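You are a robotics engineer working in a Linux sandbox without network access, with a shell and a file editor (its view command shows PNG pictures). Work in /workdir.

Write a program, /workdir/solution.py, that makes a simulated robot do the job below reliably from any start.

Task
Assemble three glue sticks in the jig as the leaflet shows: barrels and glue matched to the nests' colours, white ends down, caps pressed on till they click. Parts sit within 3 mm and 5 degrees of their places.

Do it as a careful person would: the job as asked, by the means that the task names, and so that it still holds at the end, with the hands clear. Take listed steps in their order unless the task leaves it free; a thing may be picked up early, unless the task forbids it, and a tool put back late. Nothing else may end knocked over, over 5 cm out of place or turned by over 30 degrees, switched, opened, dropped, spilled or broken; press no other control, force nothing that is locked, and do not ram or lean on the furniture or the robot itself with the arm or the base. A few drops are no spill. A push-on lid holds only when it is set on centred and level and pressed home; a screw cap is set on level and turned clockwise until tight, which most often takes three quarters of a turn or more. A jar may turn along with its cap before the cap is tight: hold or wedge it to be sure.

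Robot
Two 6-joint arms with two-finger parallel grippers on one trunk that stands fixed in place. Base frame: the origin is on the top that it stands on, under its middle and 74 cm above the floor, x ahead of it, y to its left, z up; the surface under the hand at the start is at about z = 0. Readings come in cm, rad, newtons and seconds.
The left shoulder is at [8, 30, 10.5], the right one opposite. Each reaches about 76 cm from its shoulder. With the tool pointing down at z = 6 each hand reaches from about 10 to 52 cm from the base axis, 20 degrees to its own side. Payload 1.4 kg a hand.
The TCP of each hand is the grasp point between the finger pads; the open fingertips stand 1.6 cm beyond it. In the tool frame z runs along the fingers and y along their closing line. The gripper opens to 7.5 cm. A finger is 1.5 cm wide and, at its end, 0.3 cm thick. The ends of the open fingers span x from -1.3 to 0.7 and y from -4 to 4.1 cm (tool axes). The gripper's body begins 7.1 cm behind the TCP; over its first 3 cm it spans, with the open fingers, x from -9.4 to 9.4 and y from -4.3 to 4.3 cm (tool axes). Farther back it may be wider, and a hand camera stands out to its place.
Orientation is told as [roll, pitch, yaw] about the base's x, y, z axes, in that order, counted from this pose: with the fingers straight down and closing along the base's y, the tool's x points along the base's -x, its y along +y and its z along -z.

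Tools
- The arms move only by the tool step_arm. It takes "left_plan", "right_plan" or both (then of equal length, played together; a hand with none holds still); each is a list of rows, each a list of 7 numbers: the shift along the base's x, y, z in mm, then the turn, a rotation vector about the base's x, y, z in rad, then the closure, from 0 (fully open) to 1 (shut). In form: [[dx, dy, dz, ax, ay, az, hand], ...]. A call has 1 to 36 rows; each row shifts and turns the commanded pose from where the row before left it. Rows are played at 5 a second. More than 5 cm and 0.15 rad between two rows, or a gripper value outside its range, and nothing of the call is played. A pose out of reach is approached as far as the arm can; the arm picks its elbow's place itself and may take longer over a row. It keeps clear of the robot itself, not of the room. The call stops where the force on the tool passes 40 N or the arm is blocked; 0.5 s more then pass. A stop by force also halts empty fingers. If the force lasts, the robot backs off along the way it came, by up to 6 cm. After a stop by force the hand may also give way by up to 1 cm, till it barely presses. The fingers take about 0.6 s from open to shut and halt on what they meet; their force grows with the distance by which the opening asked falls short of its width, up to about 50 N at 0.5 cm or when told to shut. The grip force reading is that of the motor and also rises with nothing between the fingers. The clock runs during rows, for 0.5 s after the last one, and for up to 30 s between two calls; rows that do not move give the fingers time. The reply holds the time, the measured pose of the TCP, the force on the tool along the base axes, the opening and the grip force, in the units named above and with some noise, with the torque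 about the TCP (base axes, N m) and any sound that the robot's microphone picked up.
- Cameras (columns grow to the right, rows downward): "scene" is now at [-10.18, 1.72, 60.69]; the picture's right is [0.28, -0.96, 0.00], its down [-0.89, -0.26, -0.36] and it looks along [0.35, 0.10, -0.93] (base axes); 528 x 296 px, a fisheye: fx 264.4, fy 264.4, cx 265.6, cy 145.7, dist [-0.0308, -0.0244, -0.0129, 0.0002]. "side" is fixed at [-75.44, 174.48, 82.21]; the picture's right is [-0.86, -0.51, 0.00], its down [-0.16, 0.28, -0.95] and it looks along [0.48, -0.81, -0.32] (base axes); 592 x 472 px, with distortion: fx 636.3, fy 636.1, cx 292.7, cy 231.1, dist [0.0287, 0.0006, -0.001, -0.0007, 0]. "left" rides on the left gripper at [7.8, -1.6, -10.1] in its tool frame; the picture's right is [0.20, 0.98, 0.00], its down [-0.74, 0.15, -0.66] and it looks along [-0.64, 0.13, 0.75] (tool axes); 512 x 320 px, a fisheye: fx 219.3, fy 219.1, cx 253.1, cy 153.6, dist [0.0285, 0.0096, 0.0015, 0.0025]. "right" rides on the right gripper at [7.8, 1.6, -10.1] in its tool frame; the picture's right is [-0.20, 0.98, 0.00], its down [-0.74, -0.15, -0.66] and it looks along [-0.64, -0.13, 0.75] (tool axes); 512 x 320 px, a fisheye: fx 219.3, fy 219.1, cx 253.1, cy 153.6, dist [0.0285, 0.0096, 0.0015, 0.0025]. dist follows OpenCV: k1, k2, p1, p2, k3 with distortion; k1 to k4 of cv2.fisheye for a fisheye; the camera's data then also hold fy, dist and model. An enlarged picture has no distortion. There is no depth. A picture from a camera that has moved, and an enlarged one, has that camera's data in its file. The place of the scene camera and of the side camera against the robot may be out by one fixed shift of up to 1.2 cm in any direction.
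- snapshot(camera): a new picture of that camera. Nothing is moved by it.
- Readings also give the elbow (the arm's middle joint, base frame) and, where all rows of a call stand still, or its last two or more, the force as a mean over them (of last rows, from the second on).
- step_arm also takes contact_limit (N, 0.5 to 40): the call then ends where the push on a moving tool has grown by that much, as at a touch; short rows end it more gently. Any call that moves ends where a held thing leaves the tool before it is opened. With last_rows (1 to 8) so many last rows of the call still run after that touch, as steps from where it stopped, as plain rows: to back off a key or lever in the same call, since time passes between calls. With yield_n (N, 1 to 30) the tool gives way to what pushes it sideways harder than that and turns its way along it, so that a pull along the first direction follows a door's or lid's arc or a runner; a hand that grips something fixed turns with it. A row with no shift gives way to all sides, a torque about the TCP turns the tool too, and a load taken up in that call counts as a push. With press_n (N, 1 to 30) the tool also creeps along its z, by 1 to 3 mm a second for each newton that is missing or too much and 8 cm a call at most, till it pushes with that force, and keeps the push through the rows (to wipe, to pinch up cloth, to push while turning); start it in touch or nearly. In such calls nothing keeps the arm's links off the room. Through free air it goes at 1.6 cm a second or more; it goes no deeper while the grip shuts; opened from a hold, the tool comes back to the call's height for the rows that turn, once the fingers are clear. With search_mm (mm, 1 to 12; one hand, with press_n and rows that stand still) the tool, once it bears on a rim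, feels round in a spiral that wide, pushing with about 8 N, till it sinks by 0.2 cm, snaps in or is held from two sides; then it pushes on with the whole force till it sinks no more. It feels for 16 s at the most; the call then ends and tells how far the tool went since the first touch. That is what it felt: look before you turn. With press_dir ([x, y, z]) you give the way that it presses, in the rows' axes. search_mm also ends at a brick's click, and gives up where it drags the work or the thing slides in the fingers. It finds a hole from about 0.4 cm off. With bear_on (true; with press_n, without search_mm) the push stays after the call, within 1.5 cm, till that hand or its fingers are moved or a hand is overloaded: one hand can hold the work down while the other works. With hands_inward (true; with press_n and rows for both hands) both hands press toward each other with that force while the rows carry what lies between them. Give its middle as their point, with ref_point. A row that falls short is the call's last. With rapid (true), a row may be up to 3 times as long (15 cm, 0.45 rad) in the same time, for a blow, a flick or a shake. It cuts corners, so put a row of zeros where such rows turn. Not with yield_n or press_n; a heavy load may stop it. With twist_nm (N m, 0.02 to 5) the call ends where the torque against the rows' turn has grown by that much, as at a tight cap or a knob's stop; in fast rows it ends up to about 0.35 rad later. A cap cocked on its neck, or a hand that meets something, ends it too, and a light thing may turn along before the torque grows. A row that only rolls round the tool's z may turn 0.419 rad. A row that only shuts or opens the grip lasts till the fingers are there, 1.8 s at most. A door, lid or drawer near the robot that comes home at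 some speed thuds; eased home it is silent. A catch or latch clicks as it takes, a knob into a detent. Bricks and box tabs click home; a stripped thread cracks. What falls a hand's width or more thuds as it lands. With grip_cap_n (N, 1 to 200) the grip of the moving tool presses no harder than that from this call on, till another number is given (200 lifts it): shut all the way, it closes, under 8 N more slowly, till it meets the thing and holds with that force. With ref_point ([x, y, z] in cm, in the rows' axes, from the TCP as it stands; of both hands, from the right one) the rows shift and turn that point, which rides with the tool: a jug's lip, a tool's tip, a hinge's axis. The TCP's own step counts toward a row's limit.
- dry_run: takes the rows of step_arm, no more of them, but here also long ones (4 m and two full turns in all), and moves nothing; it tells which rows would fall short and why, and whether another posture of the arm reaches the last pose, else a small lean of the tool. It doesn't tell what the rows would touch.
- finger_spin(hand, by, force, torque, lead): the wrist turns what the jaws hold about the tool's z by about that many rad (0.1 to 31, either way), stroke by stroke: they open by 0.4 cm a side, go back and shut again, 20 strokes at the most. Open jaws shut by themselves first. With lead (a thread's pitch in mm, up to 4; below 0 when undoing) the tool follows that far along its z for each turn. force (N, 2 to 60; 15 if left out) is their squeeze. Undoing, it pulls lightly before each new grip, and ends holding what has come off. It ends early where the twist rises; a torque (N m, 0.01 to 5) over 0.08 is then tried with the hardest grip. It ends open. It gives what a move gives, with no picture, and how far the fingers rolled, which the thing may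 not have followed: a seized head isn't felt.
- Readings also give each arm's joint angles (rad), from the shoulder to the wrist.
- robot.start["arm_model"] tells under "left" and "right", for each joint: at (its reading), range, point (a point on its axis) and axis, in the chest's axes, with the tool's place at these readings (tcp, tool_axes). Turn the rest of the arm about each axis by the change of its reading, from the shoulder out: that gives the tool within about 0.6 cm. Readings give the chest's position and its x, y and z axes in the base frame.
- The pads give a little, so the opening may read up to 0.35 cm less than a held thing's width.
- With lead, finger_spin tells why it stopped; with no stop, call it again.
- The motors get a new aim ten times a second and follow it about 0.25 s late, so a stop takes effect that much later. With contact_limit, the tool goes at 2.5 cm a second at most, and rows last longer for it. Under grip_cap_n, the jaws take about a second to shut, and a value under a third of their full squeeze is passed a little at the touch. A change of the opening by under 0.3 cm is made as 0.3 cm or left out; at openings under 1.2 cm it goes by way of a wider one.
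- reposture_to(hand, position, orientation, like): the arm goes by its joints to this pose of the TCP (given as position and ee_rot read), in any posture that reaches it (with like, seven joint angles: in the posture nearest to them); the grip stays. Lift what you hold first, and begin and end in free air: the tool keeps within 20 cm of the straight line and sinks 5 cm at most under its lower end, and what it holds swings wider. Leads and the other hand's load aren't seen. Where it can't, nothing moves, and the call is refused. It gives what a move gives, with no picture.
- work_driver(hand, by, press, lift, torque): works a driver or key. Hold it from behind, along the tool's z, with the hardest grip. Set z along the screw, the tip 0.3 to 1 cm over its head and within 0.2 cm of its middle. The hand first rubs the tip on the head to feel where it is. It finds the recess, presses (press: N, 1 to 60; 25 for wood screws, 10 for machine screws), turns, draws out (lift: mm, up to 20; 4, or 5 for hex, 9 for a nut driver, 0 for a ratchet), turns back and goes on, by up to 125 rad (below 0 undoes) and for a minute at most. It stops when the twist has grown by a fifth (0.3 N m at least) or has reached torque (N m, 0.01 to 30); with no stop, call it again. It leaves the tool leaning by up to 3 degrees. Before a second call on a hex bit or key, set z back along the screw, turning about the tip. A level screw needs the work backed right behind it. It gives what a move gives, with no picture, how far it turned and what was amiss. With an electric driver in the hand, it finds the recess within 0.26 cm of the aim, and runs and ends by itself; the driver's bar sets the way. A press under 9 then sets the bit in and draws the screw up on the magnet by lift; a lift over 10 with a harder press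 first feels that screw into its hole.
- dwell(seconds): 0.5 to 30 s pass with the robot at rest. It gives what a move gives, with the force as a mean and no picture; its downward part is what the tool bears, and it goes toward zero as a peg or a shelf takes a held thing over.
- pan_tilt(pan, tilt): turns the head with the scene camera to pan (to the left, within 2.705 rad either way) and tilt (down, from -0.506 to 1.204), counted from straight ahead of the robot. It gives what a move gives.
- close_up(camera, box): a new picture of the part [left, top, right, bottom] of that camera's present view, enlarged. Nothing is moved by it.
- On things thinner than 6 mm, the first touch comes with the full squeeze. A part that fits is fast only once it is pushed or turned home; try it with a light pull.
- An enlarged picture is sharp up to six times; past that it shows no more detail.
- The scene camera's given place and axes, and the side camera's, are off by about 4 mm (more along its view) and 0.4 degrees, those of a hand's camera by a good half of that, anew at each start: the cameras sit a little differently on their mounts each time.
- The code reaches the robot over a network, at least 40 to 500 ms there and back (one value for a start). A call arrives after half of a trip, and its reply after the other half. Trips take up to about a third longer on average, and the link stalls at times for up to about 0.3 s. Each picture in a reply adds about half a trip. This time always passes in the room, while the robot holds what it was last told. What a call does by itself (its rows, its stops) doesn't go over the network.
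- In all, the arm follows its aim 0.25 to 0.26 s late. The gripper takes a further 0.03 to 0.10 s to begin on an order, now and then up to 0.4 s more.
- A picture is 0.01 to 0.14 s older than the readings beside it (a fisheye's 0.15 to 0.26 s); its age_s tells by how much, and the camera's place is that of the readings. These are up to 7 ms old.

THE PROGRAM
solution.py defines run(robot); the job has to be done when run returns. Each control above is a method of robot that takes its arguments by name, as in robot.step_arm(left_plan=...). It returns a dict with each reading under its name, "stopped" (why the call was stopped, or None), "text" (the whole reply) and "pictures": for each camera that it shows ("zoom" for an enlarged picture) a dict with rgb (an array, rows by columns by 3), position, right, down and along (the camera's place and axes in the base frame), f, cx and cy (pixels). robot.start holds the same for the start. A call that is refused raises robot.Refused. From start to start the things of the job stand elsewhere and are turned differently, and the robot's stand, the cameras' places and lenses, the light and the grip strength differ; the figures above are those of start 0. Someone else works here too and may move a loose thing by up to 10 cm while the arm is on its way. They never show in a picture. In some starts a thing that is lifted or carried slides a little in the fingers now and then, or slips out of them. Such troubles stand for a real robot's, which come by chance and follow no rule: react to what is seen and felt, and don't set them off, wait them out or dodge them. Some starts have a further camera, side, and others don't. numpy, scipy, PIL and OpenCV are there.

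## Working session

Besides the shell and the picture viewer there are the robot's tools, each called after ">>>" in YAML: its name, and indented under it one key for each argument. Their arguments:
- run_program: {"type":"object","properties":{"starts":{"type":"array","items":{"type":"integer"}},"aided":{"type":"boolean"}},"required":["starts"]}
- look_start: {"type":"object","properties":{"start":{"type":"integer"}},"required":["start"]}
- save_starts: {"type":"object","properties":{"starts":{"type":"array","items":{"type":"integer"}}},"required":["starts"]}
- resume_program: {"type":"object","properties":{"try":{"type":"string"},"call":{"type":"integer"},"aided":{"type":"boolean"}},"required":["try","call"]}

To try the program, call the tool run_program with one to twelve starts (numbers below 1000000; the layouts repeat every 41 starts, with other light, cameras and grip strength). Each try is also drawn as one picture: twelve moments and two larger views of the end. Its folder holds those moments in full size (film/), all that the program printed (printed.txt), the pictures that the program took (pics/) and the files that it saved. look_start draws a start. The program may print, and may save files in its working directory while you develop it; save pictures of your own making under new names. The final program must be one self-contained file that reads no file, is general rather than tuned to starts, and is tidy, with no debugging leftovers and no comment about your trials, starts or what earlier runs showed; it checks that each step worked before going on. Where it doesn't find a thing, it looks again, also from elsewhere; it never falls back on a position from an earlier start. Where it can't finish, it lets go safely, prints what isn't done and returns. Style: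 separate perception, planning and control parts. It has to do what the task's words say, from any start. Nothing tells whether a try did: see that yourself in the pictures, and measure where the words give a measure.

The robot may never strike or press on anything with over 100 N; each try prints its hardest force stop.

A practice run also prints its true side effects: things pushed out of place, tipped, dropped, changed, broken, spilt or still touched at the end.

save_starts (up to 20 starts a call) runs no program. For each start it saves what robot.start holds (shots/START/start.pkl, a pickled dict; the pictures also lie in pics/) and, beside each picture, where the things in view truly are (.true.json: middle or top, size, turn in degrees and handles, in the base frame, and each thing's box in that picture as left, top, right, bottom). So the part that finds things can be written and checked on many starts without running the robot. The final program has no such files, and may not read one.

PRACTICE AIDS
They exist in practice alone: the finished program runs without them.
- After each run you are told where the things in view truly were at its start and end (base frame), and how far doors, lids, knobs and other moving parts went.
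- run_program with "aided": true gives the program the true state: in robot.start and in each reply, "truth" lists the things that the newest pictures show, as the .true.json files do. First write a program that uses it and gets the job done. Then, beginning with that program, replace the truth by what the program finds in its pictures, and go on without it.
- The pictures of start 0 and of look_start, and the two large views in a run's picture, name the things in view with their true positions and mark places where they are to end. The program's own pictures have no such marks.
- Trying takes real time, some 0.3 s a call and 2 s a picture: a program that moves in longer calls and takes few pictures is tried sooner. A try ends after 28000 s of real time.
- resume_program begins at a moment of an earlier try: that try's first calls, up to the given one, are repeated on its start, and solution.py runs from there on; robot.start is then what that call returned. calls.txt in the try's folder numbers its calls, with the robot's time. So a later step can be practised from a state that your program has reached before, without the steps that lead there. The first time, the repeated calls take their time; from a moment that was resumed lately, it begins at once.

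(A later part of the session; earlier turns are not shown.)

```bash
cd /workdir; cut -c1-230 runs/013_start17/out.txt | grep -v ' find ' | tail -150
```

```text
[ 181   242]     settle 4 calls, off mm [-0.06  0.34  0.27] 0.7deg
[ 182   242]   ok measure_grip core blue like 0.54 sup 0.70 n 87 d [-0.02  0.    0.02] 0.3deg centre [28.22 -7.99 18.03] tilt 0.8 true [27.9, -7.2, 18.0] 1
[ 182   242]   ok find_mouth barrel blue like 0.82 sup 0.82 n 89 d [-0.11 -0.12  0.24] 0.2deg centre [28.09 -8.08  6.64] tilt 0.2 true [28.0, -7.5, 6.4] 0
[ 186   246]     settle 4 calls, off mm [-0.15  0.05  0.81] 0.4deg
[ 187   246]   ok measure_grip core blue like 0.54 sup 0.71 n 90 d [ 0.02 -0.02  0.  ] 0.2deg centre [28.08 -8.09 17.02] tilt 0.4 true [27.7, -7.3, 17.0] 1
[ 187   246]   ok find_mouth barrel blue like 0.74 sup 0.91 n 95 d [-0.18 -0.05  0.16] 0.2deg centre [28.03 -7.99  6.56] tilt 0.2 true [28.0, -7.5, 6.4] 0
[ 195   253]     settle 8 calls, off mm [-0.06 -0.24  0.68] 0.4deg
[ 196   253]   ok measure_grip core blue like 0.48 sup 0.70 n 86 d [-0.02 -0.01 -0.  ] 0.2deg centre [28.   -8.   16.93] tilt 0.3 true [27.7, -7.2, 16.9] 1
[ 196   253]   ok find_mouth barrel blue like 0.73 sup 0.92 n 95 d [-0.21 -0.05  0.19] 0.2deg centre [28.   -8.    6.59] tilt 0.2 true [28.0, -7.5, 6.4] 0
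[ 196   253] line_up off [-0.   -0.02  0.74] tilt 0.3 mouth-nest [-0.17 -0.03 11.79] in_tool [ 3.37 -0.08  5.74]
[ 206   262] lower short -0.17 off [-0.25  0.43 -0.17] F [ 2.2 -3.   0.1]
[ 211   269]   NO is_home core blue like 0.54 sup 0.54 n 28 d [-0.01  0.01 -0.21] 0.2deg centre [28.19 -7.95  7.79] tilt 0.2 true [28.0, -7.4, 7.8] 0
[ 212   269] survey leaflet [48.91 -0.78  0.34] spots 24 yellow core [ 15.4 -16.2   4.5]; purple core [ 14.9 -22.2   4.5]; cap [ 32.6 -38.1   1.7]; cap [ 31.6 -32.2   1.7]; cap [ 30.5 -26.3   1.7]
[ 215   277]   ok sight core purple like 0.49 sup 0.73 n 77 d [-0.46 -0.4   0.48] 1.7deg centre [ 14.48 -22.67   4.99] tilt 1.6 true [14.8, -21.8, 4.8] 0
[ 216   278]     settle 1 calls, off mm [ 0.05 -0.32 -2.24] 0.2deg
[ 217   278]   ok sight core purple like 0.67 sup 0.73 n 85 d [-0.04  0.07  0.09] 0.5deg centre [ 14.46 -22.63   5.08] tilt 2.0 true [14.8, -21.8, 4.8] 0
[ 219   281]     settle 1 calls, off mm [ 0.17 -0.57  1.76] 0.6deg
[ 221   286] take left purple core cost 0.3 w 2.31 gamma 35 in_tool [ 4.08 -0.    6.06]
[ 222   286]   ok measure_grip core purple like 0.76 sup 0.82 n 113 d [ 0.23 -0.13  0.05] 2.2deg centre [ 14.56 -22.76  10.29] tilt 0.5 true [14.8, -21.9, 9.9] 1
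[ 224   289]   ok measure_grip core purple like 0.61 sup 0.69 n 92 d [-0.07  0.02 -0.16] 0.2deg centre [28.47 -0.38 18.21] tilt 2.4 true [27.8, 0.3, 18.2] 4
[ 224   289]   ok find_mouth barrel purple like 0.74 sup 0.71 n 63 d [0.05 0.09 0.14] 0.1deg centre [28.29 -0.37  6.54] tilt 0.1 true [28.0, 0.0, 6.4] 0
[ 232   296]     settle 8 calls, off mm [-0.16 -0.03 -0.57] 0.4deg
[ 233   296]   ok measure_grip core purple like 0.56 sup 0.70 n 95 d [ 0.08 -0.04  0.02] 0.2deg centre [28.37 -0.41 17.91] tilt 0.1 true [27.8, 0.3, 18.0] 1
[ 233   296]   ok find_mouth barrel purple like 0.71 sup 0.73 n 70 d [ 0.05 -0.03  0.2 ] 0.1deg centre [28.3  -0.49  6.6 ] tilt 0.1 true [28.0, 0.0, 6.4] 0
[ 241   303]     settle 8 calls, off mm [-0.26  0.15 -0.84] 0.2deg
[ 242   303]   ok measure_grip core purple like 0.52 sup 0.67 n 88 d [-0.03 -0.03  0.04] 0.1deg centre [28.27 -0.51 16.86] tilt 0.3 true [27.8, 0.2, 16.9] 1
[ 242   303]   ok find_mouth barrel purple like 0.70 sup 0.96 n 97 d [-0.13 -0.04  0.12] 0.2deg centre [28.12 -0.48  6.52] tilt 0.2 true [28.0, 0.0, 6.4] 0
[ 248   308]     settle 6 calls, off mm [-0.37 -0.02  0.15] 0.3deg
[ 249   308]   ok measure_grip core purple like 0.54 sup 0.67 n 90 d [ 0.04  0.02 -0.02] 0.2deg centre [28.17 -0.46 16.81] tilt 0.4 true [27.7, 0.3, 16.9] 1
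[ 249   308]   ok find_mouth barrel purple like 0.71 sup 0.96 n 97 d [-0.14 -0.03  0.11] 0.2deg centre [28.11 -0.47  6.51] tilt 0.2 true [28.0, 0.0, 6.4] 0
[ 249   308] line_up off [0.01 0.01 0.71] tilt 0.4 mouth-nest [-0.11 -0.   11.71] in_tool [4.02 0.23 6.17]
[ 261   319] lower short 3.43 off [ 0.5  -0.47  3.43] F [ 3.3 -3.4  9.5]
[ 263   320]   ok measure_grip core purple like 0.53 sup 0.64 n 87 d [-0.07 -0.1   0.11] 1.9deg centre [27.46  0.38 15.8 ] tilt 1.5 true [27.2, 0.9, 16.0] 2
[ 263   320]   ok find_mouth barrel purple like 0.63 sup 0.56 n 40 d [-0.21  0.04 -0.01] 0.1deg centre [28.04 -0.41  6.39] tilt 0.1 true [27.8, 0.2, 6.5] 4
[ 268   325]     settle 5 calls, off mm [-0.02 -0.12 -0.83] 0.3deg
[ 269   325]   ok measure_grip core purple like 0.58 sup 0.72 n 93 d [ 0.6  -0.7  -0.07] 5.9deg centre [28.34 -0.77 17.62] tilt 6.0 true [27.8, 0.0, 17.8] 8
[ 269   325]   ok find_mouth barrel purple like 0.76 sup 0.92 n 100 d [-0.08 -0.03  0.15] 0.2deg centre [28.16 -0.47  6.55] tilt 0.2 true [28.0, 0.0, 6.4] 0
[ 272   328]     settle 3 calls, off mm [0.19 0.15 0.03] 0.7deg
[ 273   328]   ok measure_grip core purple like 0.52 sup 0.72 n 92 d [ 0.03 -0.02  0.03] 0.1deg centre [28.18 -0.43 16.88] tilt 0.6 true [27.5, 0.3, 17.1] 2
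[ 273   328]   ok find_mouth barrel purple like 0.74 sup 0.90 n 92 d [0.   0.03 0.13] 0.2deg centre [28.25 -0.41  6.53] tilt 0.2 true [28.0, 0.0, 6.4] 0
[ 277   332]     settle 4 calls, off mm [ 0.1  -0.33 -0.12] 0.5deg
[ 278   332]   ok measure_grip core purple like 0.47 sup 0.73 n 91 d [ 0.01 -0.06  0.03] 0.0deg centre [28.27 -0.46 16.85] tilt 0.5 true [27.6, 0.3, 17.1] 2
[ 278   332]   ok find_mouth barrel purple like 0.74 sup 0.89 n 91 d [ 0.03 -0.05  0.15] 0.2deg centre [28.28 -0.49  6.55] tilt 0.2 true [28.0, 0.0, 6.4] 0
[ 278   332] line_up off [-0.01 -0.01  0.69] tilt 0.5 mouth-nest [ 0.06 -0.03 11.75] in_tool [3.09 0.08 6.62]
[ 281   335]    >> step_arm stopped in row 1 (left hand): the force on the tool changed by as much as was asked; the commanded pose now lies on the row's line, as far along as the tool got
[ 281   335] lower short 3.91 off [ 0.01 -0.04  3.91] F [ 0.7  0.2 -0.5]
[ 283   336]   ok measure_grip core purple like 0.51 sup 0.70 n 89 d [-0.12  0.15 -0.03] 1.0deg centre [28.33 -0.46 17.72] tilt 1.2 true [27.7, 0.2, 17.9] 1
[ 283   336]   ok find_mouth barrel purple like 0.76 sup 0.91 n 96 d [-0.02  0.01  0.11] 0.2deg centre [28.23 -0.43  6.51] tilt 0.2 true [28.0, 0.0, 6.4] 0
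[ 286   339]     settle 3 calls, off mm [-0.22  0.09  0.6 ] 0.4deg
[ 287   339]   ok measure_grip core purple like 0.57 sup 0.75 n 97 d [0.01 0.   0.01] 0.0deg centre [28.25 -0.43 17.98] tilt 0.4 true [27.7, 0.3, 18.2] 1
[ 287   339]   ok find_mouth barrel purple like 0.77 sup 0.92 n 97 d [-0.03 -0.02  0.12] 0.2deg centre [28.21 -0.47  6.52] tilt 0.2 true [28.0, 0.0, 6.4] 0
[ 290   341]     settle 3 calls, off mm [-0.25 -0.28 -0.16] 0.8deg
[ 291   341]   ok measure_grip core purple like 0.52 sup 0.72 n 91 d [-0.01 -0.01 -0.01] 0.1deg centre [28.24 -0.54 16.79] tilt 0.8 true [27.7, 0.2, 17.0] 1
[ 291   341]   ok find_mouth barrel purple like 0.73 sup 0.90 n 93 d [-0.1  -0.04  0.12] 0.2deg centre [28.15 -0.48  6.52] tilt 0.2 true [28.0, 0.0, 6.4] 0
[ 291   341] line_up off [ 0.03 -0.02  0.68] tilt 0.8 mouth-nest [-0.07 -0.02 11.72] in_tool [3.26 0.08 6.58]
[ 300   350] lower short -0.18 off [-0.25  0.36 -0.18] F [ 1.1 -1.2  0.8]
[ 305   356]   NO is_home core purple like 0.54 sup 0.54 n 27 d [-0.04  0.01 -0.32] 0.4deg centre [28.22 -0.42  7.68] tilt 0.4 true [27.9, 0.0, 7.8] 0
[ 306   356] survey leaflet [48.91 -0.78  0.34] spots 24 yellow core [ 15.4 -16.2   4.5]; cap [ 32.6 -38.1   1.7]; cap [ 31.6 -32.2   1.7]; cap [ 30.5 -26.3   1.7]
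[ 309   364]   ok sight core yellow like 0.79 sup 0.67 n 116 d [-0.19 -0.29  0.41] 1.2deg centre [ 15.32 -16.44   4.94] tilt 1.5 true [15.3, -15.8, 4.8] 0
[ 310   365]     settle 1 calls, off mm [-0.74  1.15 -2.07] 0.5deg
[ 311   365]   ok sight core yellow like 0.73 sup 0.56 n 97 d [0.01 0.03 0.03] 0.3deg centre [ 15.32 -16.39   4.97] tilt 1.9 true [15.3, -15.8, 4.8] 0
[ 316   370]     settle 4 calls, off mm [ 0.66 -1.47  2.68] 0.2deg
[ 318   375] take left yellow core cost 0.2 w 2.31 gamma 30 in_tool [3.57 0.   6.37]
[ 319   375]   NO measure_grip core yellow like 0.68 sup 0.50 n 66 d [ 0.07  0.35 -0.21] 2.7deg centre [ 15.43 -15.98   8.99] tilt 1.8 true [15.2, -15.4, 8.8] 2
[ 321   379]   ok measure_grip core yellow like 0.58 sup 0.72 n 95 d [ 0.09  0.31 -0.19] 2.8deg centre [28.36  7.03 18.84] tilt 2.0 true [27.7, 7.6, 19.0] 1
[ 321   379]   ok find_mouth barrel yellow like 0.71 sup 0.60 n 62 d [0.07 0.15 0.07] 0.2deg centre [28.35  7.18  6.47] tilt 0.2 true [28.0, 7.5, 6.4] 0
[ 328   385]     settle 7 calls, off mm [-0.02  0.21 -0.81] 0.7deg
[ 329   385]   ok measure_grip core yellow like 0.52 sup 0.69 n 91 d [-0.03  0.02 -0.03] 0.3deg centre [28.33  7.12 17.75] tilt 1.1 true [27.8, 7.8, 17.9] 1
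[ 329   385]   ok find_mouth barrel yellow like 0.70 sup 0.77 n 79 d [-0.07  0.05  0.18] 0.2deg centre [28.21  7.08  6.58] tilt 0.2 true [28.0, 7.5, 6.4] 0
[ 336   392]     settle 7 calls, off mm [0.16 0.18 0.68] 1.0deg
[ 337   392]   ok measure_grip core yellow like 0.52 sup 0.70 n 90 d [ 0.04 -0.09  0.01] 0.1deg centre [28.27  6.93 16.96] tilt 0.9 true [27.7, 7.7, 17.1] 1
[ 337   392]   ok find_mouth barrel yellow like 0.75 sup 0.83 n 86 d [-0.11  0.04  0.21] 0.2deg centre [28.19  7.08  6.61] tilt 0.2 true [28.0, 7.5, 6.4] 0
[ 342   396]     settle 5 calls, off mm [0.01 0.09 0.46] 0.8deg
[ 343   396]   ok measure_grip core yellow like 0.50 sup 0.71 n 92 d [-0.    0.02 -0.02] 0.2deg centre [28.21  7.03 16.93] tilt 0.9 true [27.6, 7.7, 17.1] 1
[ 343   396]   ok find_mouth barrel yellow like 0.78 sup 0.86 n 89 d [-0.03  0.11  0.21] 0.1deg centre [28.26  7.15  6.61] tilt 0.1 true [28.0, 7.5, 6.4] 0
[ 351   403]     settle 8 calls, off mm [-0.08  0.35 -0.28] 1.0deg
[ 351   403] line_up off [-0.01  0.04  0.67] tilt 1.0 mouth-nest [-0.01  0.1  11.81] in_tool [3.82 0.25 6.49]
[ 359   410] lower short -0.07 off [-0.01  0.04 -0.07] F [ 3.  -2.2  1.5]
[ 364   416]   NO is_home core yellow like 0.47 sup 0.54 n 28 d [-0.07  0.06 -0.29] 0.8deg centre [28.25  7.15  7.71] tilt 0.8 true [28.0, 7.5, 7.8] 0
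[ 365   416] survey leaflet [48.91 -0.78  0.34] spots 24 cap [ 32.6 -38.1   1.7]; cap [ 31.6 -32.2   1.7]; cap [ 30.5 -26.3   1.7]
[ 368   424]   ok sight cap None like 0.69 sup 0.54 n 53 d [-0.75  0.11 -0.37] 0.7deg centre [ 31.87 -37.97   1.35] tilt 0.5 true [32.6, -37.5, 1.9] 0
[ 370   425]     settle 2 calls, off mm [ 0.01 -0.69  0.55] 0.3deg
[ 371   425]   ok sight cap None like 0.70 sup 0.57 n 56 d [0.12 0.1  0.07] 0.7deg centre [ 31.98 -37.86   1.42] tilt 1.2 true [32.6, -37.5, 1.9] 0
[ 373   429]     settle 1 calls, off mm [-0.69 -0.47 -0.49] 0.3deg
[ 375   432] take right cap cost 0.5 w 3.48 gamma 20 in_tool [ 0.76 -0.    2.17]
[ 376   432]   ok measure_grip cap None like 0.82 sup 0.77 n 64 d [-0.23 -0.06  0.08] 2.6deg centre [ 31.51 -37.73   6.11] tilt 1.6 true [32.0, -37.5, 6.5] 1
[ 378   436]   ok measure_grip cap None like 0.99 sup 0.76 n 61 d [-0.07  0.18  0.02] 0.4deg centre [28.31 -8.05 16.31] tilt 2.4 true [28.2, -7.8, 16.3] 2
[ 378   436]   ok find_mouth barrel blue like 0.60 sup 0.68 n 38 d [-0.12  0.36  0.03] 0.0deg centre [28.07 -7.59  6.43] tilt 0.0 true [28.0, -7.5, 6.4] 0
[ 380   439]     settle 2 calls, off mm [-0.23 -0.17 -0.89] 0.5deg
[ 381   439]   ok measure_grip cap None like 0.97 sup 0.79 n 63 d [-0.04 -0.03  0.02] 0.2deg centre [28.01 -7.63 15.42] tilt 0.4 true [28.0, -7.4, 15.4] 0
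[ 381   439]   ok find_mouth barrel blue like 0.62 sup 0.53 n 43 d [-0.15  0.22  0.16] 0.1deg centre [28.04 -7.72  6.56] tilt 0.1 true [28.0, -7.5, 6.4] 0
[ 384   442]     settle 3 calls, off mm [-0.24  0.13  0.45] 0.5deg
[ 385   442]   ok measure_grip cap None like 0.94 sup 0.86 n 68 d [ 0.02 -0.02 -0.05] 0.3deg centre [28.05 -7.71 13.8 ] tilt 0.7 true [28.0, -7.4, 13.8] 0
[ 385   442]   ok find_mouth barrel blue like 0.63 sup 0.66 n 53 d [-0.28  0.05  0.11] 0.0deg centre [27.9  -7.9   6.51] tilt 0.0 true [28.0, -7.5, 6.4] 0
[ 388   445]     settle 3 calls, off mm [ 0.27 -0.28 -0.32] 0.8deg
[ 389   445]   ok measure_grip cap None like 0.94 sup 0.83 n 63 d [ 0.01 -0.01  0.01] 0.1deg centre [27.95 -7.93 13.74] tilt 0.7 true [27.9, -7.6, 13.8] 0
[ 389   445]   ok find_mouth barrel blue like 0.63 sup 0.68 n 52 d [-0.26  0.06  0.06] 0.1deg centre [27.93 -7.89  6.46] tilt 0.1 true [28.0, -7.5, 6.4] 0
[ 390   447]     settle 1 calls, off mm [-0.23 -0.02  0.51] 0.8deg
[ 390   447] line_up off [-0.02 -0.    0.65] tilt 0.7 mouth-nest [-0.26  0.07 11.66] in_tool [ 0.87 -0.03  2.03]
[ 396   452] lower short 0.11 off [0.04 0.04 0.11] F [1.2 0.7 1.1]
[ 406   464]    >> step_arm heard: snap
[ 419   476] press False off [-0.33 -0.35 -0.17] F [3.4 0.8 2.4]
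[ 424   482]   ok is_home cap None like 0.74 sup 0.76 n 62 d [ 0.05 -0.05 -0.17] 0.9deg centre [28.26 -8.02 11.18] tilt 0.9 true [27.9, -7.5, 11.5] 0
[ 425   482] survey leaflet [48.91 -0.78  0.34] spots 22 cap [ 31.6 -32.2   1.7]; cap [ 30.5 -26.3   1.7]
[ 428   488]   ok sight cap None like 0.71 sup 0.58 n 57 d [-0.77  0.16 -0.45] 0.8deg centre [ 30.78 -32.     1.27] tilt 0.7 true [31.5, -31.6, 1.9] 0
[ 429   490]     settle 1 calls, off mm [-1.42  0.   -2.42] 0.8deg
[ 430   490]   ok sight cap None like 0.71 sup 0.57 n 56 d [0.21 0.01 0.11] 0.7deg centre [ 30.97 -31.99   1.38] tilt 1.5 true [31.5, -31.6, 1.9] 0
[ 432   492]     settle 1 calls, off mm [-0.27  0.1   0.21] 0.5deg
[ 434   496] take right cap cost 0.6 w 3.48 gamma 20 in_tool [0.76 0.   2.17]
[ 435   496]   ok measure_grip cap None like 0.86 sup 0.72 n 61 d [-0.31  0.01  0.06] 3.1deg centre [ 30.51 -31.81   6.06] tilt 1.9 true [31.0, -31.5, 6.4] 1
[ 437   501]   ok measure_grip cap None like 0.98 sup 0.85 n 69 d [-0.09  0.13 -0.08] 0.3deg centre [28.53 -0.7  16.12] tilt 2.7 true [28.4, -0.5, 15.9] 3
[ 437   501]   ok find_mouth barrel purple like 0.56 sup 0.69 n 37 d [-0.05  0.36  0.06] 0.0deg centre [28.19 -0.09  6.46] tilt 0.0 true [28.0, 0.0, 6.4] 0
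[ 442   506]     settle 5 calls, off mm [-0.3  -0.13  0.4 ] 0.8deg
[ 443   506]   ok measure_grip cap None like 0.98 sup 0.86 n 70 d [-0.01 -0.    0.05] 0.1deg centre [28.16 -0.09 15.61] tilt 0.7 true [27.9, 0.2, 15.3] 1
[ 443   506]   ok find_mouth barrel purple like 0.58 sup 0.51 n 41 d [-0.04  0.22  0.16] 0.1deg centre [28.19 -0.22  6.56] tilt 0.1 true [28.0, 0.0, 6.4] 0
[ 448   510]     settle 5 calls, off mm [-0.1   0.05  0.1 ] 0.8deg
[ 449   510]   ok measure_grip cap None like 0.89 sup 0.81 n 66 d [ 0.   -0.   -0.02] 0.2deg centre [28.19 -0.19 13.79] tilt 0.9 true [28.0, 0.1, 13.6] 1
[ 449   510]   ok find_mouth barrel purple like 0.59 sup 0.63 n 41 d [-0.07  0.16  0.19] 0.1deg centre [28.16 -0.29  6.59] tilt 0.1 true [28.0, 0.0, 6.4] 0
[ 451   513]     settle 2 calls, off mm [ 0.07  0.19 -1.  ] 0.9deg
[ 452   513]   ok measure_grip cap None like 0.89 sup 0.86 n 70 d [-0.02 -0.03  0.02] 0.1deg centre [28.17 -0.27 13.76] tilt 1.0 true [27.9, 0.0, 13.5] 1
[ 452   513]   ok find_mouth barrel purple like 0.62 sup 0.58 n 38 d [-0.06  0.14  0.19] 0.1deg centre [28.18 -0.31  6.59] tilt 0.1 true [28.0, 0.0, 6.4] 0
[ 452   513] line_up off [-0.02  0.01  0.52] tilt 1.0 mouth-nest [-0.05  0.15 11.79] in_tool [ 0.99 -0.02  2.05]
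[ 465   524] lower short 0.14 off [0.03 0.12 0.14] F [-0.5 -0.9  7.2]
[ 474   534]    >> step_arm heard: snap
[ 489   548] press False off [-0.28 -0.31 -0.07] F [1.7 1.2 4.3]
[ 494   555]   ok is_home cap None like 0.74 sup 0.79 n 64 d [ 0.05 -0.07 -0.16] 1.0deg centre [28.3  -0.54 11.19] tilt 1.0 true [27.9, 0.0, 11.5] 0
[ 495   555] survey leaflet [48.91 -0.78  0.34] spots 22 cap [ 30.5 -26.3   1.7]
[ 498   561]   ok sight cap None like 0.83 sup 0.64 n 63 d [-0.7   0.28 -0.5 ] 0.4deg centre [ 29.8  -25.99   1.22] tilt 0.6 true [30.4, -25.7, 1.9] 0
[ 499   562]     settle 1 calls, off mm [-1.67 -0.02 -1.34] 0.6deg
[ 500   562]   ok sight cap None like 0.84 sup 0.68 n 67 d [0.11 0.01 0.07] 0.6deg centre [ 29.9  -25.98   1.29] tilt 1.1 true [30.4, -25.7, 1.9] 0
[ 502   565]     settle 1 calls, off mm [-0.69 -0.   -0.34] 0.4deg
[ 504   568] take right cap cost 0.6 w 3.42 gamma 25 in_tool [ 0.92 -0.    2.11]
[ 505   568]   ok measure_grip cap None like 0.91 sup 0.81 n 56 d [-0.11 -0.09  0.17] 3.4deg centre [ 29.77 -25.97   6.15] tilt 2.7 true [30.2, -25.7, 6.6] 1
[ 507   572]   ok measure_grip cap None like 1.00 sup 0.90 n 61 d [-0.01  0.11 -0.04] 0.1deg centre [28.54  6.81 16.27] tilt 2.9 true [28.4, 7.0, 15.7] 3
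[ 507   572]   ok find_mouth barrel yellow like 0.56 sup 0.52 n 44 d [-0.22  0.32 -0.09] 0.2deg centre [28.07  7.35  6.31] tilt 0.2 true [28.0, 7.5, 6.4] 0
[ 515   580]     settle 8 calls, off mm [-0.06  0.01 -0.87] 0.6deg
[ 516   580]   ok measure_grip cap None like 0.98 sup 0.88 n 67 d [-0.08  0.1  -0.  ] 0.1deg centre [27.99  7.45 15.27] tilt 0.5 true [27.8, 7.6, 14.7] 1
[ 516   580]   NO find_mouth barrel yellow like 0.57 sup 0.46 n 36 d [-0.28  0.17 -0.09] 0.2deg centre [28.01  7.21  6.31] tilt 0.2 true [28.0, 7.5, 6.4] 0
[ 519   583]     settle 3 calls, off mm [ 0.27  0.08 -0.22] 0.5deg
[ 520   583]   ok measure_grip cap None like 0.98 sup 0.94 n 73 d [ 0.05 -0.07  0.03] 0.1deg centre [28.15  7.29 13.56] tilt 0.4 true [27.9, 7.5, 13.1] 1
[ 520   583]   ok find_mouth barrel yellow like 0.53 sup 0.61 n 37 d [-0.06  0.23 -0.11] 0.2deg centre [28.23  7.26  6.29] tilt 0.2 true [28.0, 7.5, 6.4] 0
[ 528   589]     settle 8 calls, off mm [-0.01 -0.3   0.2 ] 0.2deg
[ 529   589]   ok measure_grip cap None like 0.99 sup 0.90 n 70 d [ 0.01 -0.01 -0.02] 0.1deg centre [28.24  7.22 13.55] tilt 0.1 true [28.0, 7.4, 13.1] 0
[ 529   589]   ok find_mouth barrel yellow like 0.53 sup 0.61 n 38 d [-0.09  0.24 -0.07] 0.1deg centre [28.2   7.27  6.33] tilt 0.1 true [28.0, 7.5, 6.4] 0
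[ 529   589] line_up off [ 0.03 -0.05  0.57] tilt 0.1 mouth-nest [-0.07  0.22 11.53] in_tool [0.89 0.04 1.96]
[ 535   596]    >> step_arm stopped in row 2 (right hand): the force on the tool changed by as much as was asked; the commanded pose now lies on the row's line, as far along as the tool got
[ 535   596] lower short 0.97 off [0.18 0.34 0.97] F [0.5 0.4 0.2]
[ 548   611]    >> step_arm heard: snap
[ 556   618] press False off [-0.1  -0.17  0.57] F [0.1 0.4 1.4]
[ 561   624]   ok is_home cap None like 0.81 sup 0.82 n 69 d [ 0.12 -0.06 -0.18] 0.7deg centre [28.42  6.98 11.17] tilt 0.7 true [28.0, 7.4, 11.5] 0
```

View /workdir/runs/013_start17/film.png

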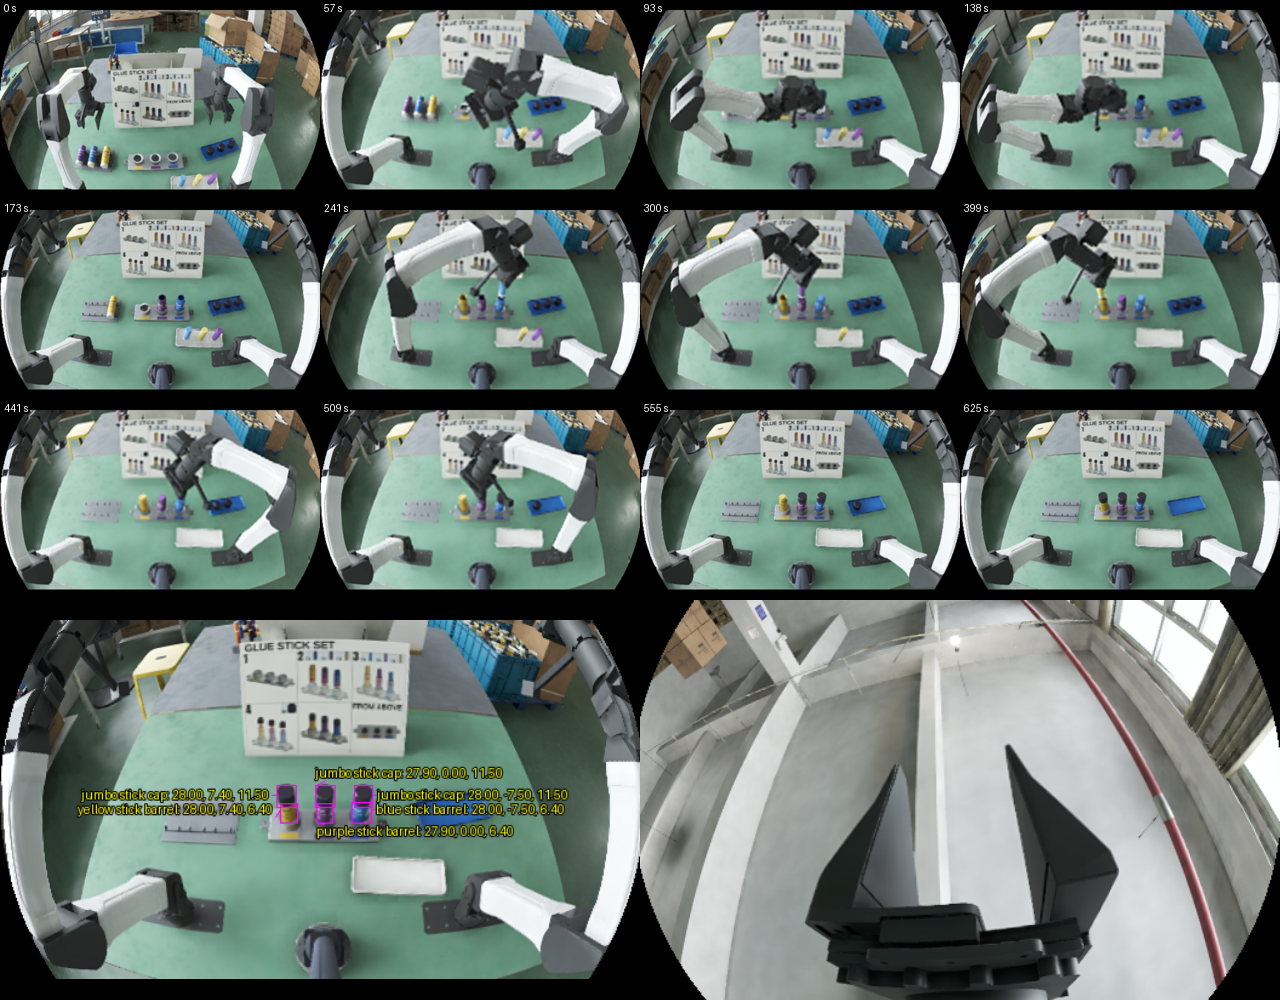

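```bash
cd /workdir; python3 dev/show.py 013_start17 'who in("measure_grip","find_mouth") and n in (249,343,452)' 530 3; cut -c1-230 runs/013_start17/out.txt | grep -v ' find ' | head -75
```

```text
6
[   5    10]   ok find_jig jig  like 0.91 sup 0.90 n 541 d [-0.47 -0.05  0.85] 1.7deg
[   5    10] find_jig (True, array([28.23, -0.45, -0.  ]), np.float64(-0.0063), ('yellow', 'purple', 'blue'), array([1.1 , 0.98, 0.93], dtype=float32), array([ 0.  ,  0.  , -0.85]))
[  12    10] survey leaflet [48.91 -0.78  0.34] spots 26 yellow barrel [29.1 21.9  2.9]; purple barrel [29.4 35.1  2.6]; blue barrel [29.2 28.4  2.8]; yellow core [ 15.4 -16.2   4.5]; purple core [ 14.9 -22.2   4.5]; blue core [ 1
[  14    43]   ok calibrate jig  like 1.00 sup 0.94 n 554 d [-1.54 -0.49 -0.24] 5.2deg
[  16    46]   ok calibrate jig  like 0.99 sup 0.94 n 494 d [ 0.41  0.2  -0.03] 0.6deg
[  18    49]   ok calibrate jig  like 0.95 sup 0.93 n 522 d [ 0.01 -0.13  0.22] 0.4deg
[  18    49] calibrate (array([ 1.11,  0.31, -0.25,  1.1 ,  2.22, -3.1 ]), array([1.03, 0.99, 0.98], dtype=float32))
[  21    57]   ok calibrate jig  like 0.94 sup 0.90 n 514 d [ 0.1  -0.67  0.11] 1.3deg
[  23    60]   ok calibrate jig  like 0.81 sup 0.91 n 526 d [ 0.11  0.2  -0.04] 0.3deg
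[  25    64]   ok calibrate jig  like 0.92 sup 0.90 n 492 d [0.16 0.19 0.25] 0.6deg
[  25    64] calibrate (array([-0.09, -0.27,  0.38, -1.52,  0.17, -0.99]), array([1.03, 0.99, 0.98], dtype=float32))
[  27    68] survey leaflet [48.91 -0.78  0.34] spots 26 yellow barrel [29.1 21.9  2.9]; purple barrel [29.4 35.1  2.6]; blue barrel [29.2 28.4  2.8]; yellow core [ 15.4 -16.2   4.5]; purple core [ 14.9 -22.2   4.5]; blue core [ 1
[  30    74]   ok sight barrel blue like 0.71 sup 0.73 n 117 d [-0.44  0.33 -0.01] 0.7deg centre [28.77 28.78  2.74] tilt 90.2 true [28.9, 29.0, 2.6] 91
[  31    76]     settle 1 calls, off mm [-0.81 -0.83 -1.35] 0.5deg
[  32    76]   ok sight barrel blue like 0.66 sup 0.77 n 145 d [ 0.07  0.07 -0.04] 0.9deg centre [28.84 28.87  2.63] tilt 91.0 true [28.9, 29.0, 2.6] 91
[  34    79]     settle 1 calls, off mm [ 0.63 -0.59  2.27] 0.1deg
[  36    83] take left blue barrel cost 2.3 w 3.15 gamma 70 in_tool [4.69 0.   2.32]
[  37    83]   ok measure_grip barrel blue like 0.88 sup 0.78 n 86 d [ 0.16  0.16 -0.1 ] 0.5deg centre [29.23 28.89  7.27] tilt 81.1 true [29.2, 29.1, 7.3] 81
[  39    88]   ok measure_grip barrel blue like 0.89 sup 0.83 n 106 d [ 0.01  0.03 -0.06] 0.2deg centre [28.42 -7.65 12.91] tilt 0.7 true [28.3, -7.2, 13.0] 1
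[  39    88]   ok find_mouth jig  like 0.02 sup 0.94 n 84 d [-0.2  -0.06 -0.06] 0.2deg
[  41    91]     settle 2 calls, off mm [ 0.07 -0.34 -0.65] 0.8deg
[  42    91]   ok measure_grip barrel blue like 0.86 sup 0.89 n 97 d [-0.07 -0.06  0.04] 0.1deg centre [27.86 -8.09 10.92] tilt 0.8 true [27.8, -7.6, 11.0] 1
[  42    91]   ok find_mouth jig  like 0.00 sup 0.95 n 169 d [-0.23 -0.15 -0.09] 0.4deg
[  48    96]     settle 6 calls, off mm [-0.07  0.24  0.11] 0.9deg
[  49    96]   ok measure_grip barrel blue like 0.86 sup 0.94 n 104 d [ 0.02 -0.01 -0.03] 0.0deg centre [27.91 -8.05  9.82] tilt 0.8 true [27.8, -7.6, 9.9] 1
[  49    96]   ok find_mouth jig  like 0.25 sup 0.87 n 177 d [-0.16 -0.12 -0.11] 0.4deg
[  50    97]     settle 1 calls, off mm [-0.34  0.14 -0.42] 0.8deg
[  51    97]   ok measure_grip barrel blue like 0.88 sup 0.87 n 91 d [ 0.01 -0.03  0.03] 0.1deg centre [27.95 -8.04  9.8 ] tilt 0.9 true [27.8, -7.6, 9.9] 1
[  51    97]   ok find_mouth jig  like 0.19 sup 0.89 n 180 d [-0.13 -0.11 -0.13] 0.4deg
[  52    98]     settle 1 calls, off mm [ 0.29 -0.04 -0.76] 0.8deg
[  52    98] line_up off [ 0.03 -0.    0.62] tilt 0.8 mouth-nest [-0.1  -0.1   3.91] in_tool [4.53 0.09 2.44]
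[  57   102] lower short -0.00 off [ 0.05  0.05 -0.  ] F [-0.4  0.3  1.4]
[  62   110]   ok is_home barrel blue like 0.83 sup 0.66 n 79 d [-0.14  0.1  -0.06] 1.2deg centre [28.13 -7.93  6.34] tilt 1.2 true [28.0, -7.5, 6.4] 0
[  63   110] survey leaflet [48.91 -0.78  0.34] spots 26 yellow barrel [29.1 21.9  2.9]; purple barrel [29.4 35.1  2.6]; yellow core [ 15.4 -16.2   4.5]; purple core [ 14.9 -22.2   4.5]; blue core [ 16.  -10.3   4.6]; cap [ 32.6 -
[  66   116]   ok sight barrel purple like 0.70 sup 0.74 n 140 d [-0.42  0.4   0.09] 1.4deg centre [28.99 35.52  2.58] tilt 90.6 true [28.9, 35.5, 2.6] 91
[  68   119]     settle 2 calls, off mm [-0.12  0.24 -0.43] 0.2deg
[  69   119]   ok sight barrel purple like 0.65 sup 0.63 n 118 d [-0.   -0.1   0.03] 0.2deg centre [28.99 35.41  2.59] tilt 90.8 true [28.9, 35.5, 2.6] 91
[  71   122]     settle 1 calls, off mm [0.54 0.01 2.79] 0.5deg
[  73   126] take left purple barrel cost 2.4 w 3.15 gamma 65 in_tool [4.49 0.   2.67]
[  74   126]   ok measure_grip barrel purple like 0.67 sup 0.59 n 51 d [ 0.01  0.1  -0.05] 1.5deg centre [29.29 35.43  7.54] tilt 70.4 true [29.2, 35.6, 7.4] 71
[  76   131]   ok measure_grip barrel purple like 0.52 sup 0.53 n 57 d [-0.03 -0.   -0.13] 1.4deg centre [28.34 -0.32 12.62] tilt 0.9 true [28.2, 0.1, 12.8] 1
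[  76   131]   ok find_mouth jig  like 0.07 sup 0.93 n 182 d [-0.23 -0.06 -0.14] 0.3deg
[  82   137]     settle 6 calls, off mm [-0.18 -0.1  -0.23] 0.8deg
[  83   137]   ok measure_grip barrel purple like 0.54 sup 0.66 n 76 d [ 0.11 -0.09  0.05] 0.7deg centre [28.02 -0.59 10.89] tilt 1.1 true [27.8, -0.2, 11.0] 1
[  83   137]   ok find_mouth jig  like 0.54 sup 0.91 n 256 d [-0.1   0.01 -0.14] 0.4deg
[  85   139]     settle 2 calls, off mm [ 0.09 -0.   -0.54] 0.8deg
[  86   139]   ok measure_grip barrel purple like 0.56 sup 0.64 n 72 d [ 0.01 -0.03 -0.  ] 0.2deg centre [28.1  -0.45  9.7 ] tilt 0.9 true [27.8, -0.1, 9.9] 1
[  86   139]   ok find_mouth jig  like 0.65 sup 0.89 n 278 d [-0.    0.02 -0.15] 0.4deg
[  87   140]     settle 1 calls, off mm [-0.18  0.31 -0.48] 1.0deg
[  88   140]   ok measure_grip barrel purple like 0.55 sup 0.69 n 79 d [-0.02  0.03 -0.  ] 0.5deg centre [28.16 -0.37  9.7 ] tilt 0.6 true [27.9, 0.0, 9.9] 1
[  88   140]   ok find_mouth jig  like 0.65 sup 0.89 n 281 d [-0.01  0.03 -0.15] 0.4deg
[  93   145]     settle 5 calls, off mm [ 0.07  0.15 -0.15] 0.5deg
[  93   145] line_up off [0.01 0.02 0.69] tilt 0.5 mouth-nest [0.01 0.04 3.85] in_tool [4.51 0.09 2.85]
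[  96   148]    >> step_arm stopped in row 1 (left hand): the force on the tool changed by as much as was asked; the commanded pose now lies on the row's line, as far along as the tool got
[  96   148] lower short 1.18 off [ 0.1  -0.16  1.18] F [0.2 0.3 0.1]
[  98   149]   ok measure_grip barrel purple like 0.57 sup 0.68 n 78 d [ 0.02 -0.02  0.03] 0.3deg centre [28.3  -0.42 10.28] tilt 0.3 true [28.0, 0.0, 10.4] 1
[  98   149]   ok find_mouth jig  like 0.60 sup 0.92 n 277 d [-0.06  0.05 -0.12] 0.5deg
[  99   150]     settle 1 calls, off mm [-0.13 -0.05  0.21] 0.3deg
[ 100   150]   ok measure_grip barrel purple like 0.57 sup 0.67 n 77 d [-0.03  0.02 -0.03] 0.2deg centre [28.19 -0.37 10.88] tilt 0.4 true [28.0, 0.0, 11.0] 1
[ 100   150]   ok find_mouth jig  like 0.58 sup 0.92 n 267 d [-0.09 -0.01 -0.12] 0.4deg
[ 107   156]     settle 7 calls, off mm [-0.33  0.08 -0.44] 0.5deg
[ 108   156]   ok measure_grip barrel purple like 0.54 sup 0.62 n 71 d [-0.03  0.05  0.01] 0.5deg centre [28.17 -0.44  9.75] tilt 0.8 true [28.0, 0.0, 9.9] 1
[ 108   156]   ok find_mouth jig  like 0.62 sup 0.89 n 280 d [-0.11 -0.03 -0.14] 0.4deg
[ 110   159]     settle 2 calls, off mm [-0.16 -0.18  0.87] 0.7deg
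[ 111   159]   ok measure_grip barrel purple like 0.56 sup 0.65 n 75 d [ 0.06 -0.06 -0.  ] 0.7deg centre [28.22 -0.52  9.85] tilt 0.4 true [28.1, -0.1, 10.0] 1
[ 111   159]   ok find_mouth jig  like 0.62 sup 0.88 n 276 d [-0.13 -0.03 -0.14] 0.4deg
[ 114   162]     settle 3 calls, off mm [-0.06  0.21 -1.1 ] 0.4deg
[ 114   162] line_up off [-0.01  0.02  0.59] tilt 0.4 mouth-nest [-0.1  -0.03  3.86] in_tool [4.5  0.09 2.87]
[ 119   166] lower short -0.08 off [ 0.09  0.05 -0.08] F [-1.5  1.5  1. ]
[ 124   173]   ok is_home barrel purple like 0.80 sup 0.69 n 83 d [-0.16 -0.   -0.08] 1.3deg centre [28.19 -0.47  6.32] tilt 1.3 true [28.0, 0.0, 6.4] 0
[ 125   173] survey leaflet [48.91 -0.78  0.34] spots 24 yellow barrel [29.1 21.9  2.9]; yellow core [ 15.4 -16.2   4.5]; purple core [ 14.9 -22.2   4.5]; blue core [ 16.  -10.3   4.6]; cap [ 32.6 -38.1   1.7]; cap [ 31.6 -32.2   
[ 128   179]   ok sight barrel yellow like 0.66 sup 0.60 n 113 d [-0.29  0.27 -0.23] 1.3deg centre [28.86 22.2   2.51] tilt 90.7 true [28.9, 22.5, 2.6] 91
[ 129   181]     settle 1 calls, off mm [-0.6  -0.94 -0.39] 0.2deg
[ 130   181]   ok sight barrel yellow like 0.71 sup 0.57 n 107 d [0.04 0.12 0.02] 0.1deg centre [28.89 22.33  2.52] tilt 90.7 true [28.9, 22.5, 2.6] 91
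[ 132   184]     settle 1 calls, off mm [ 0.76 -0.9   0.52] 0.4deg
```

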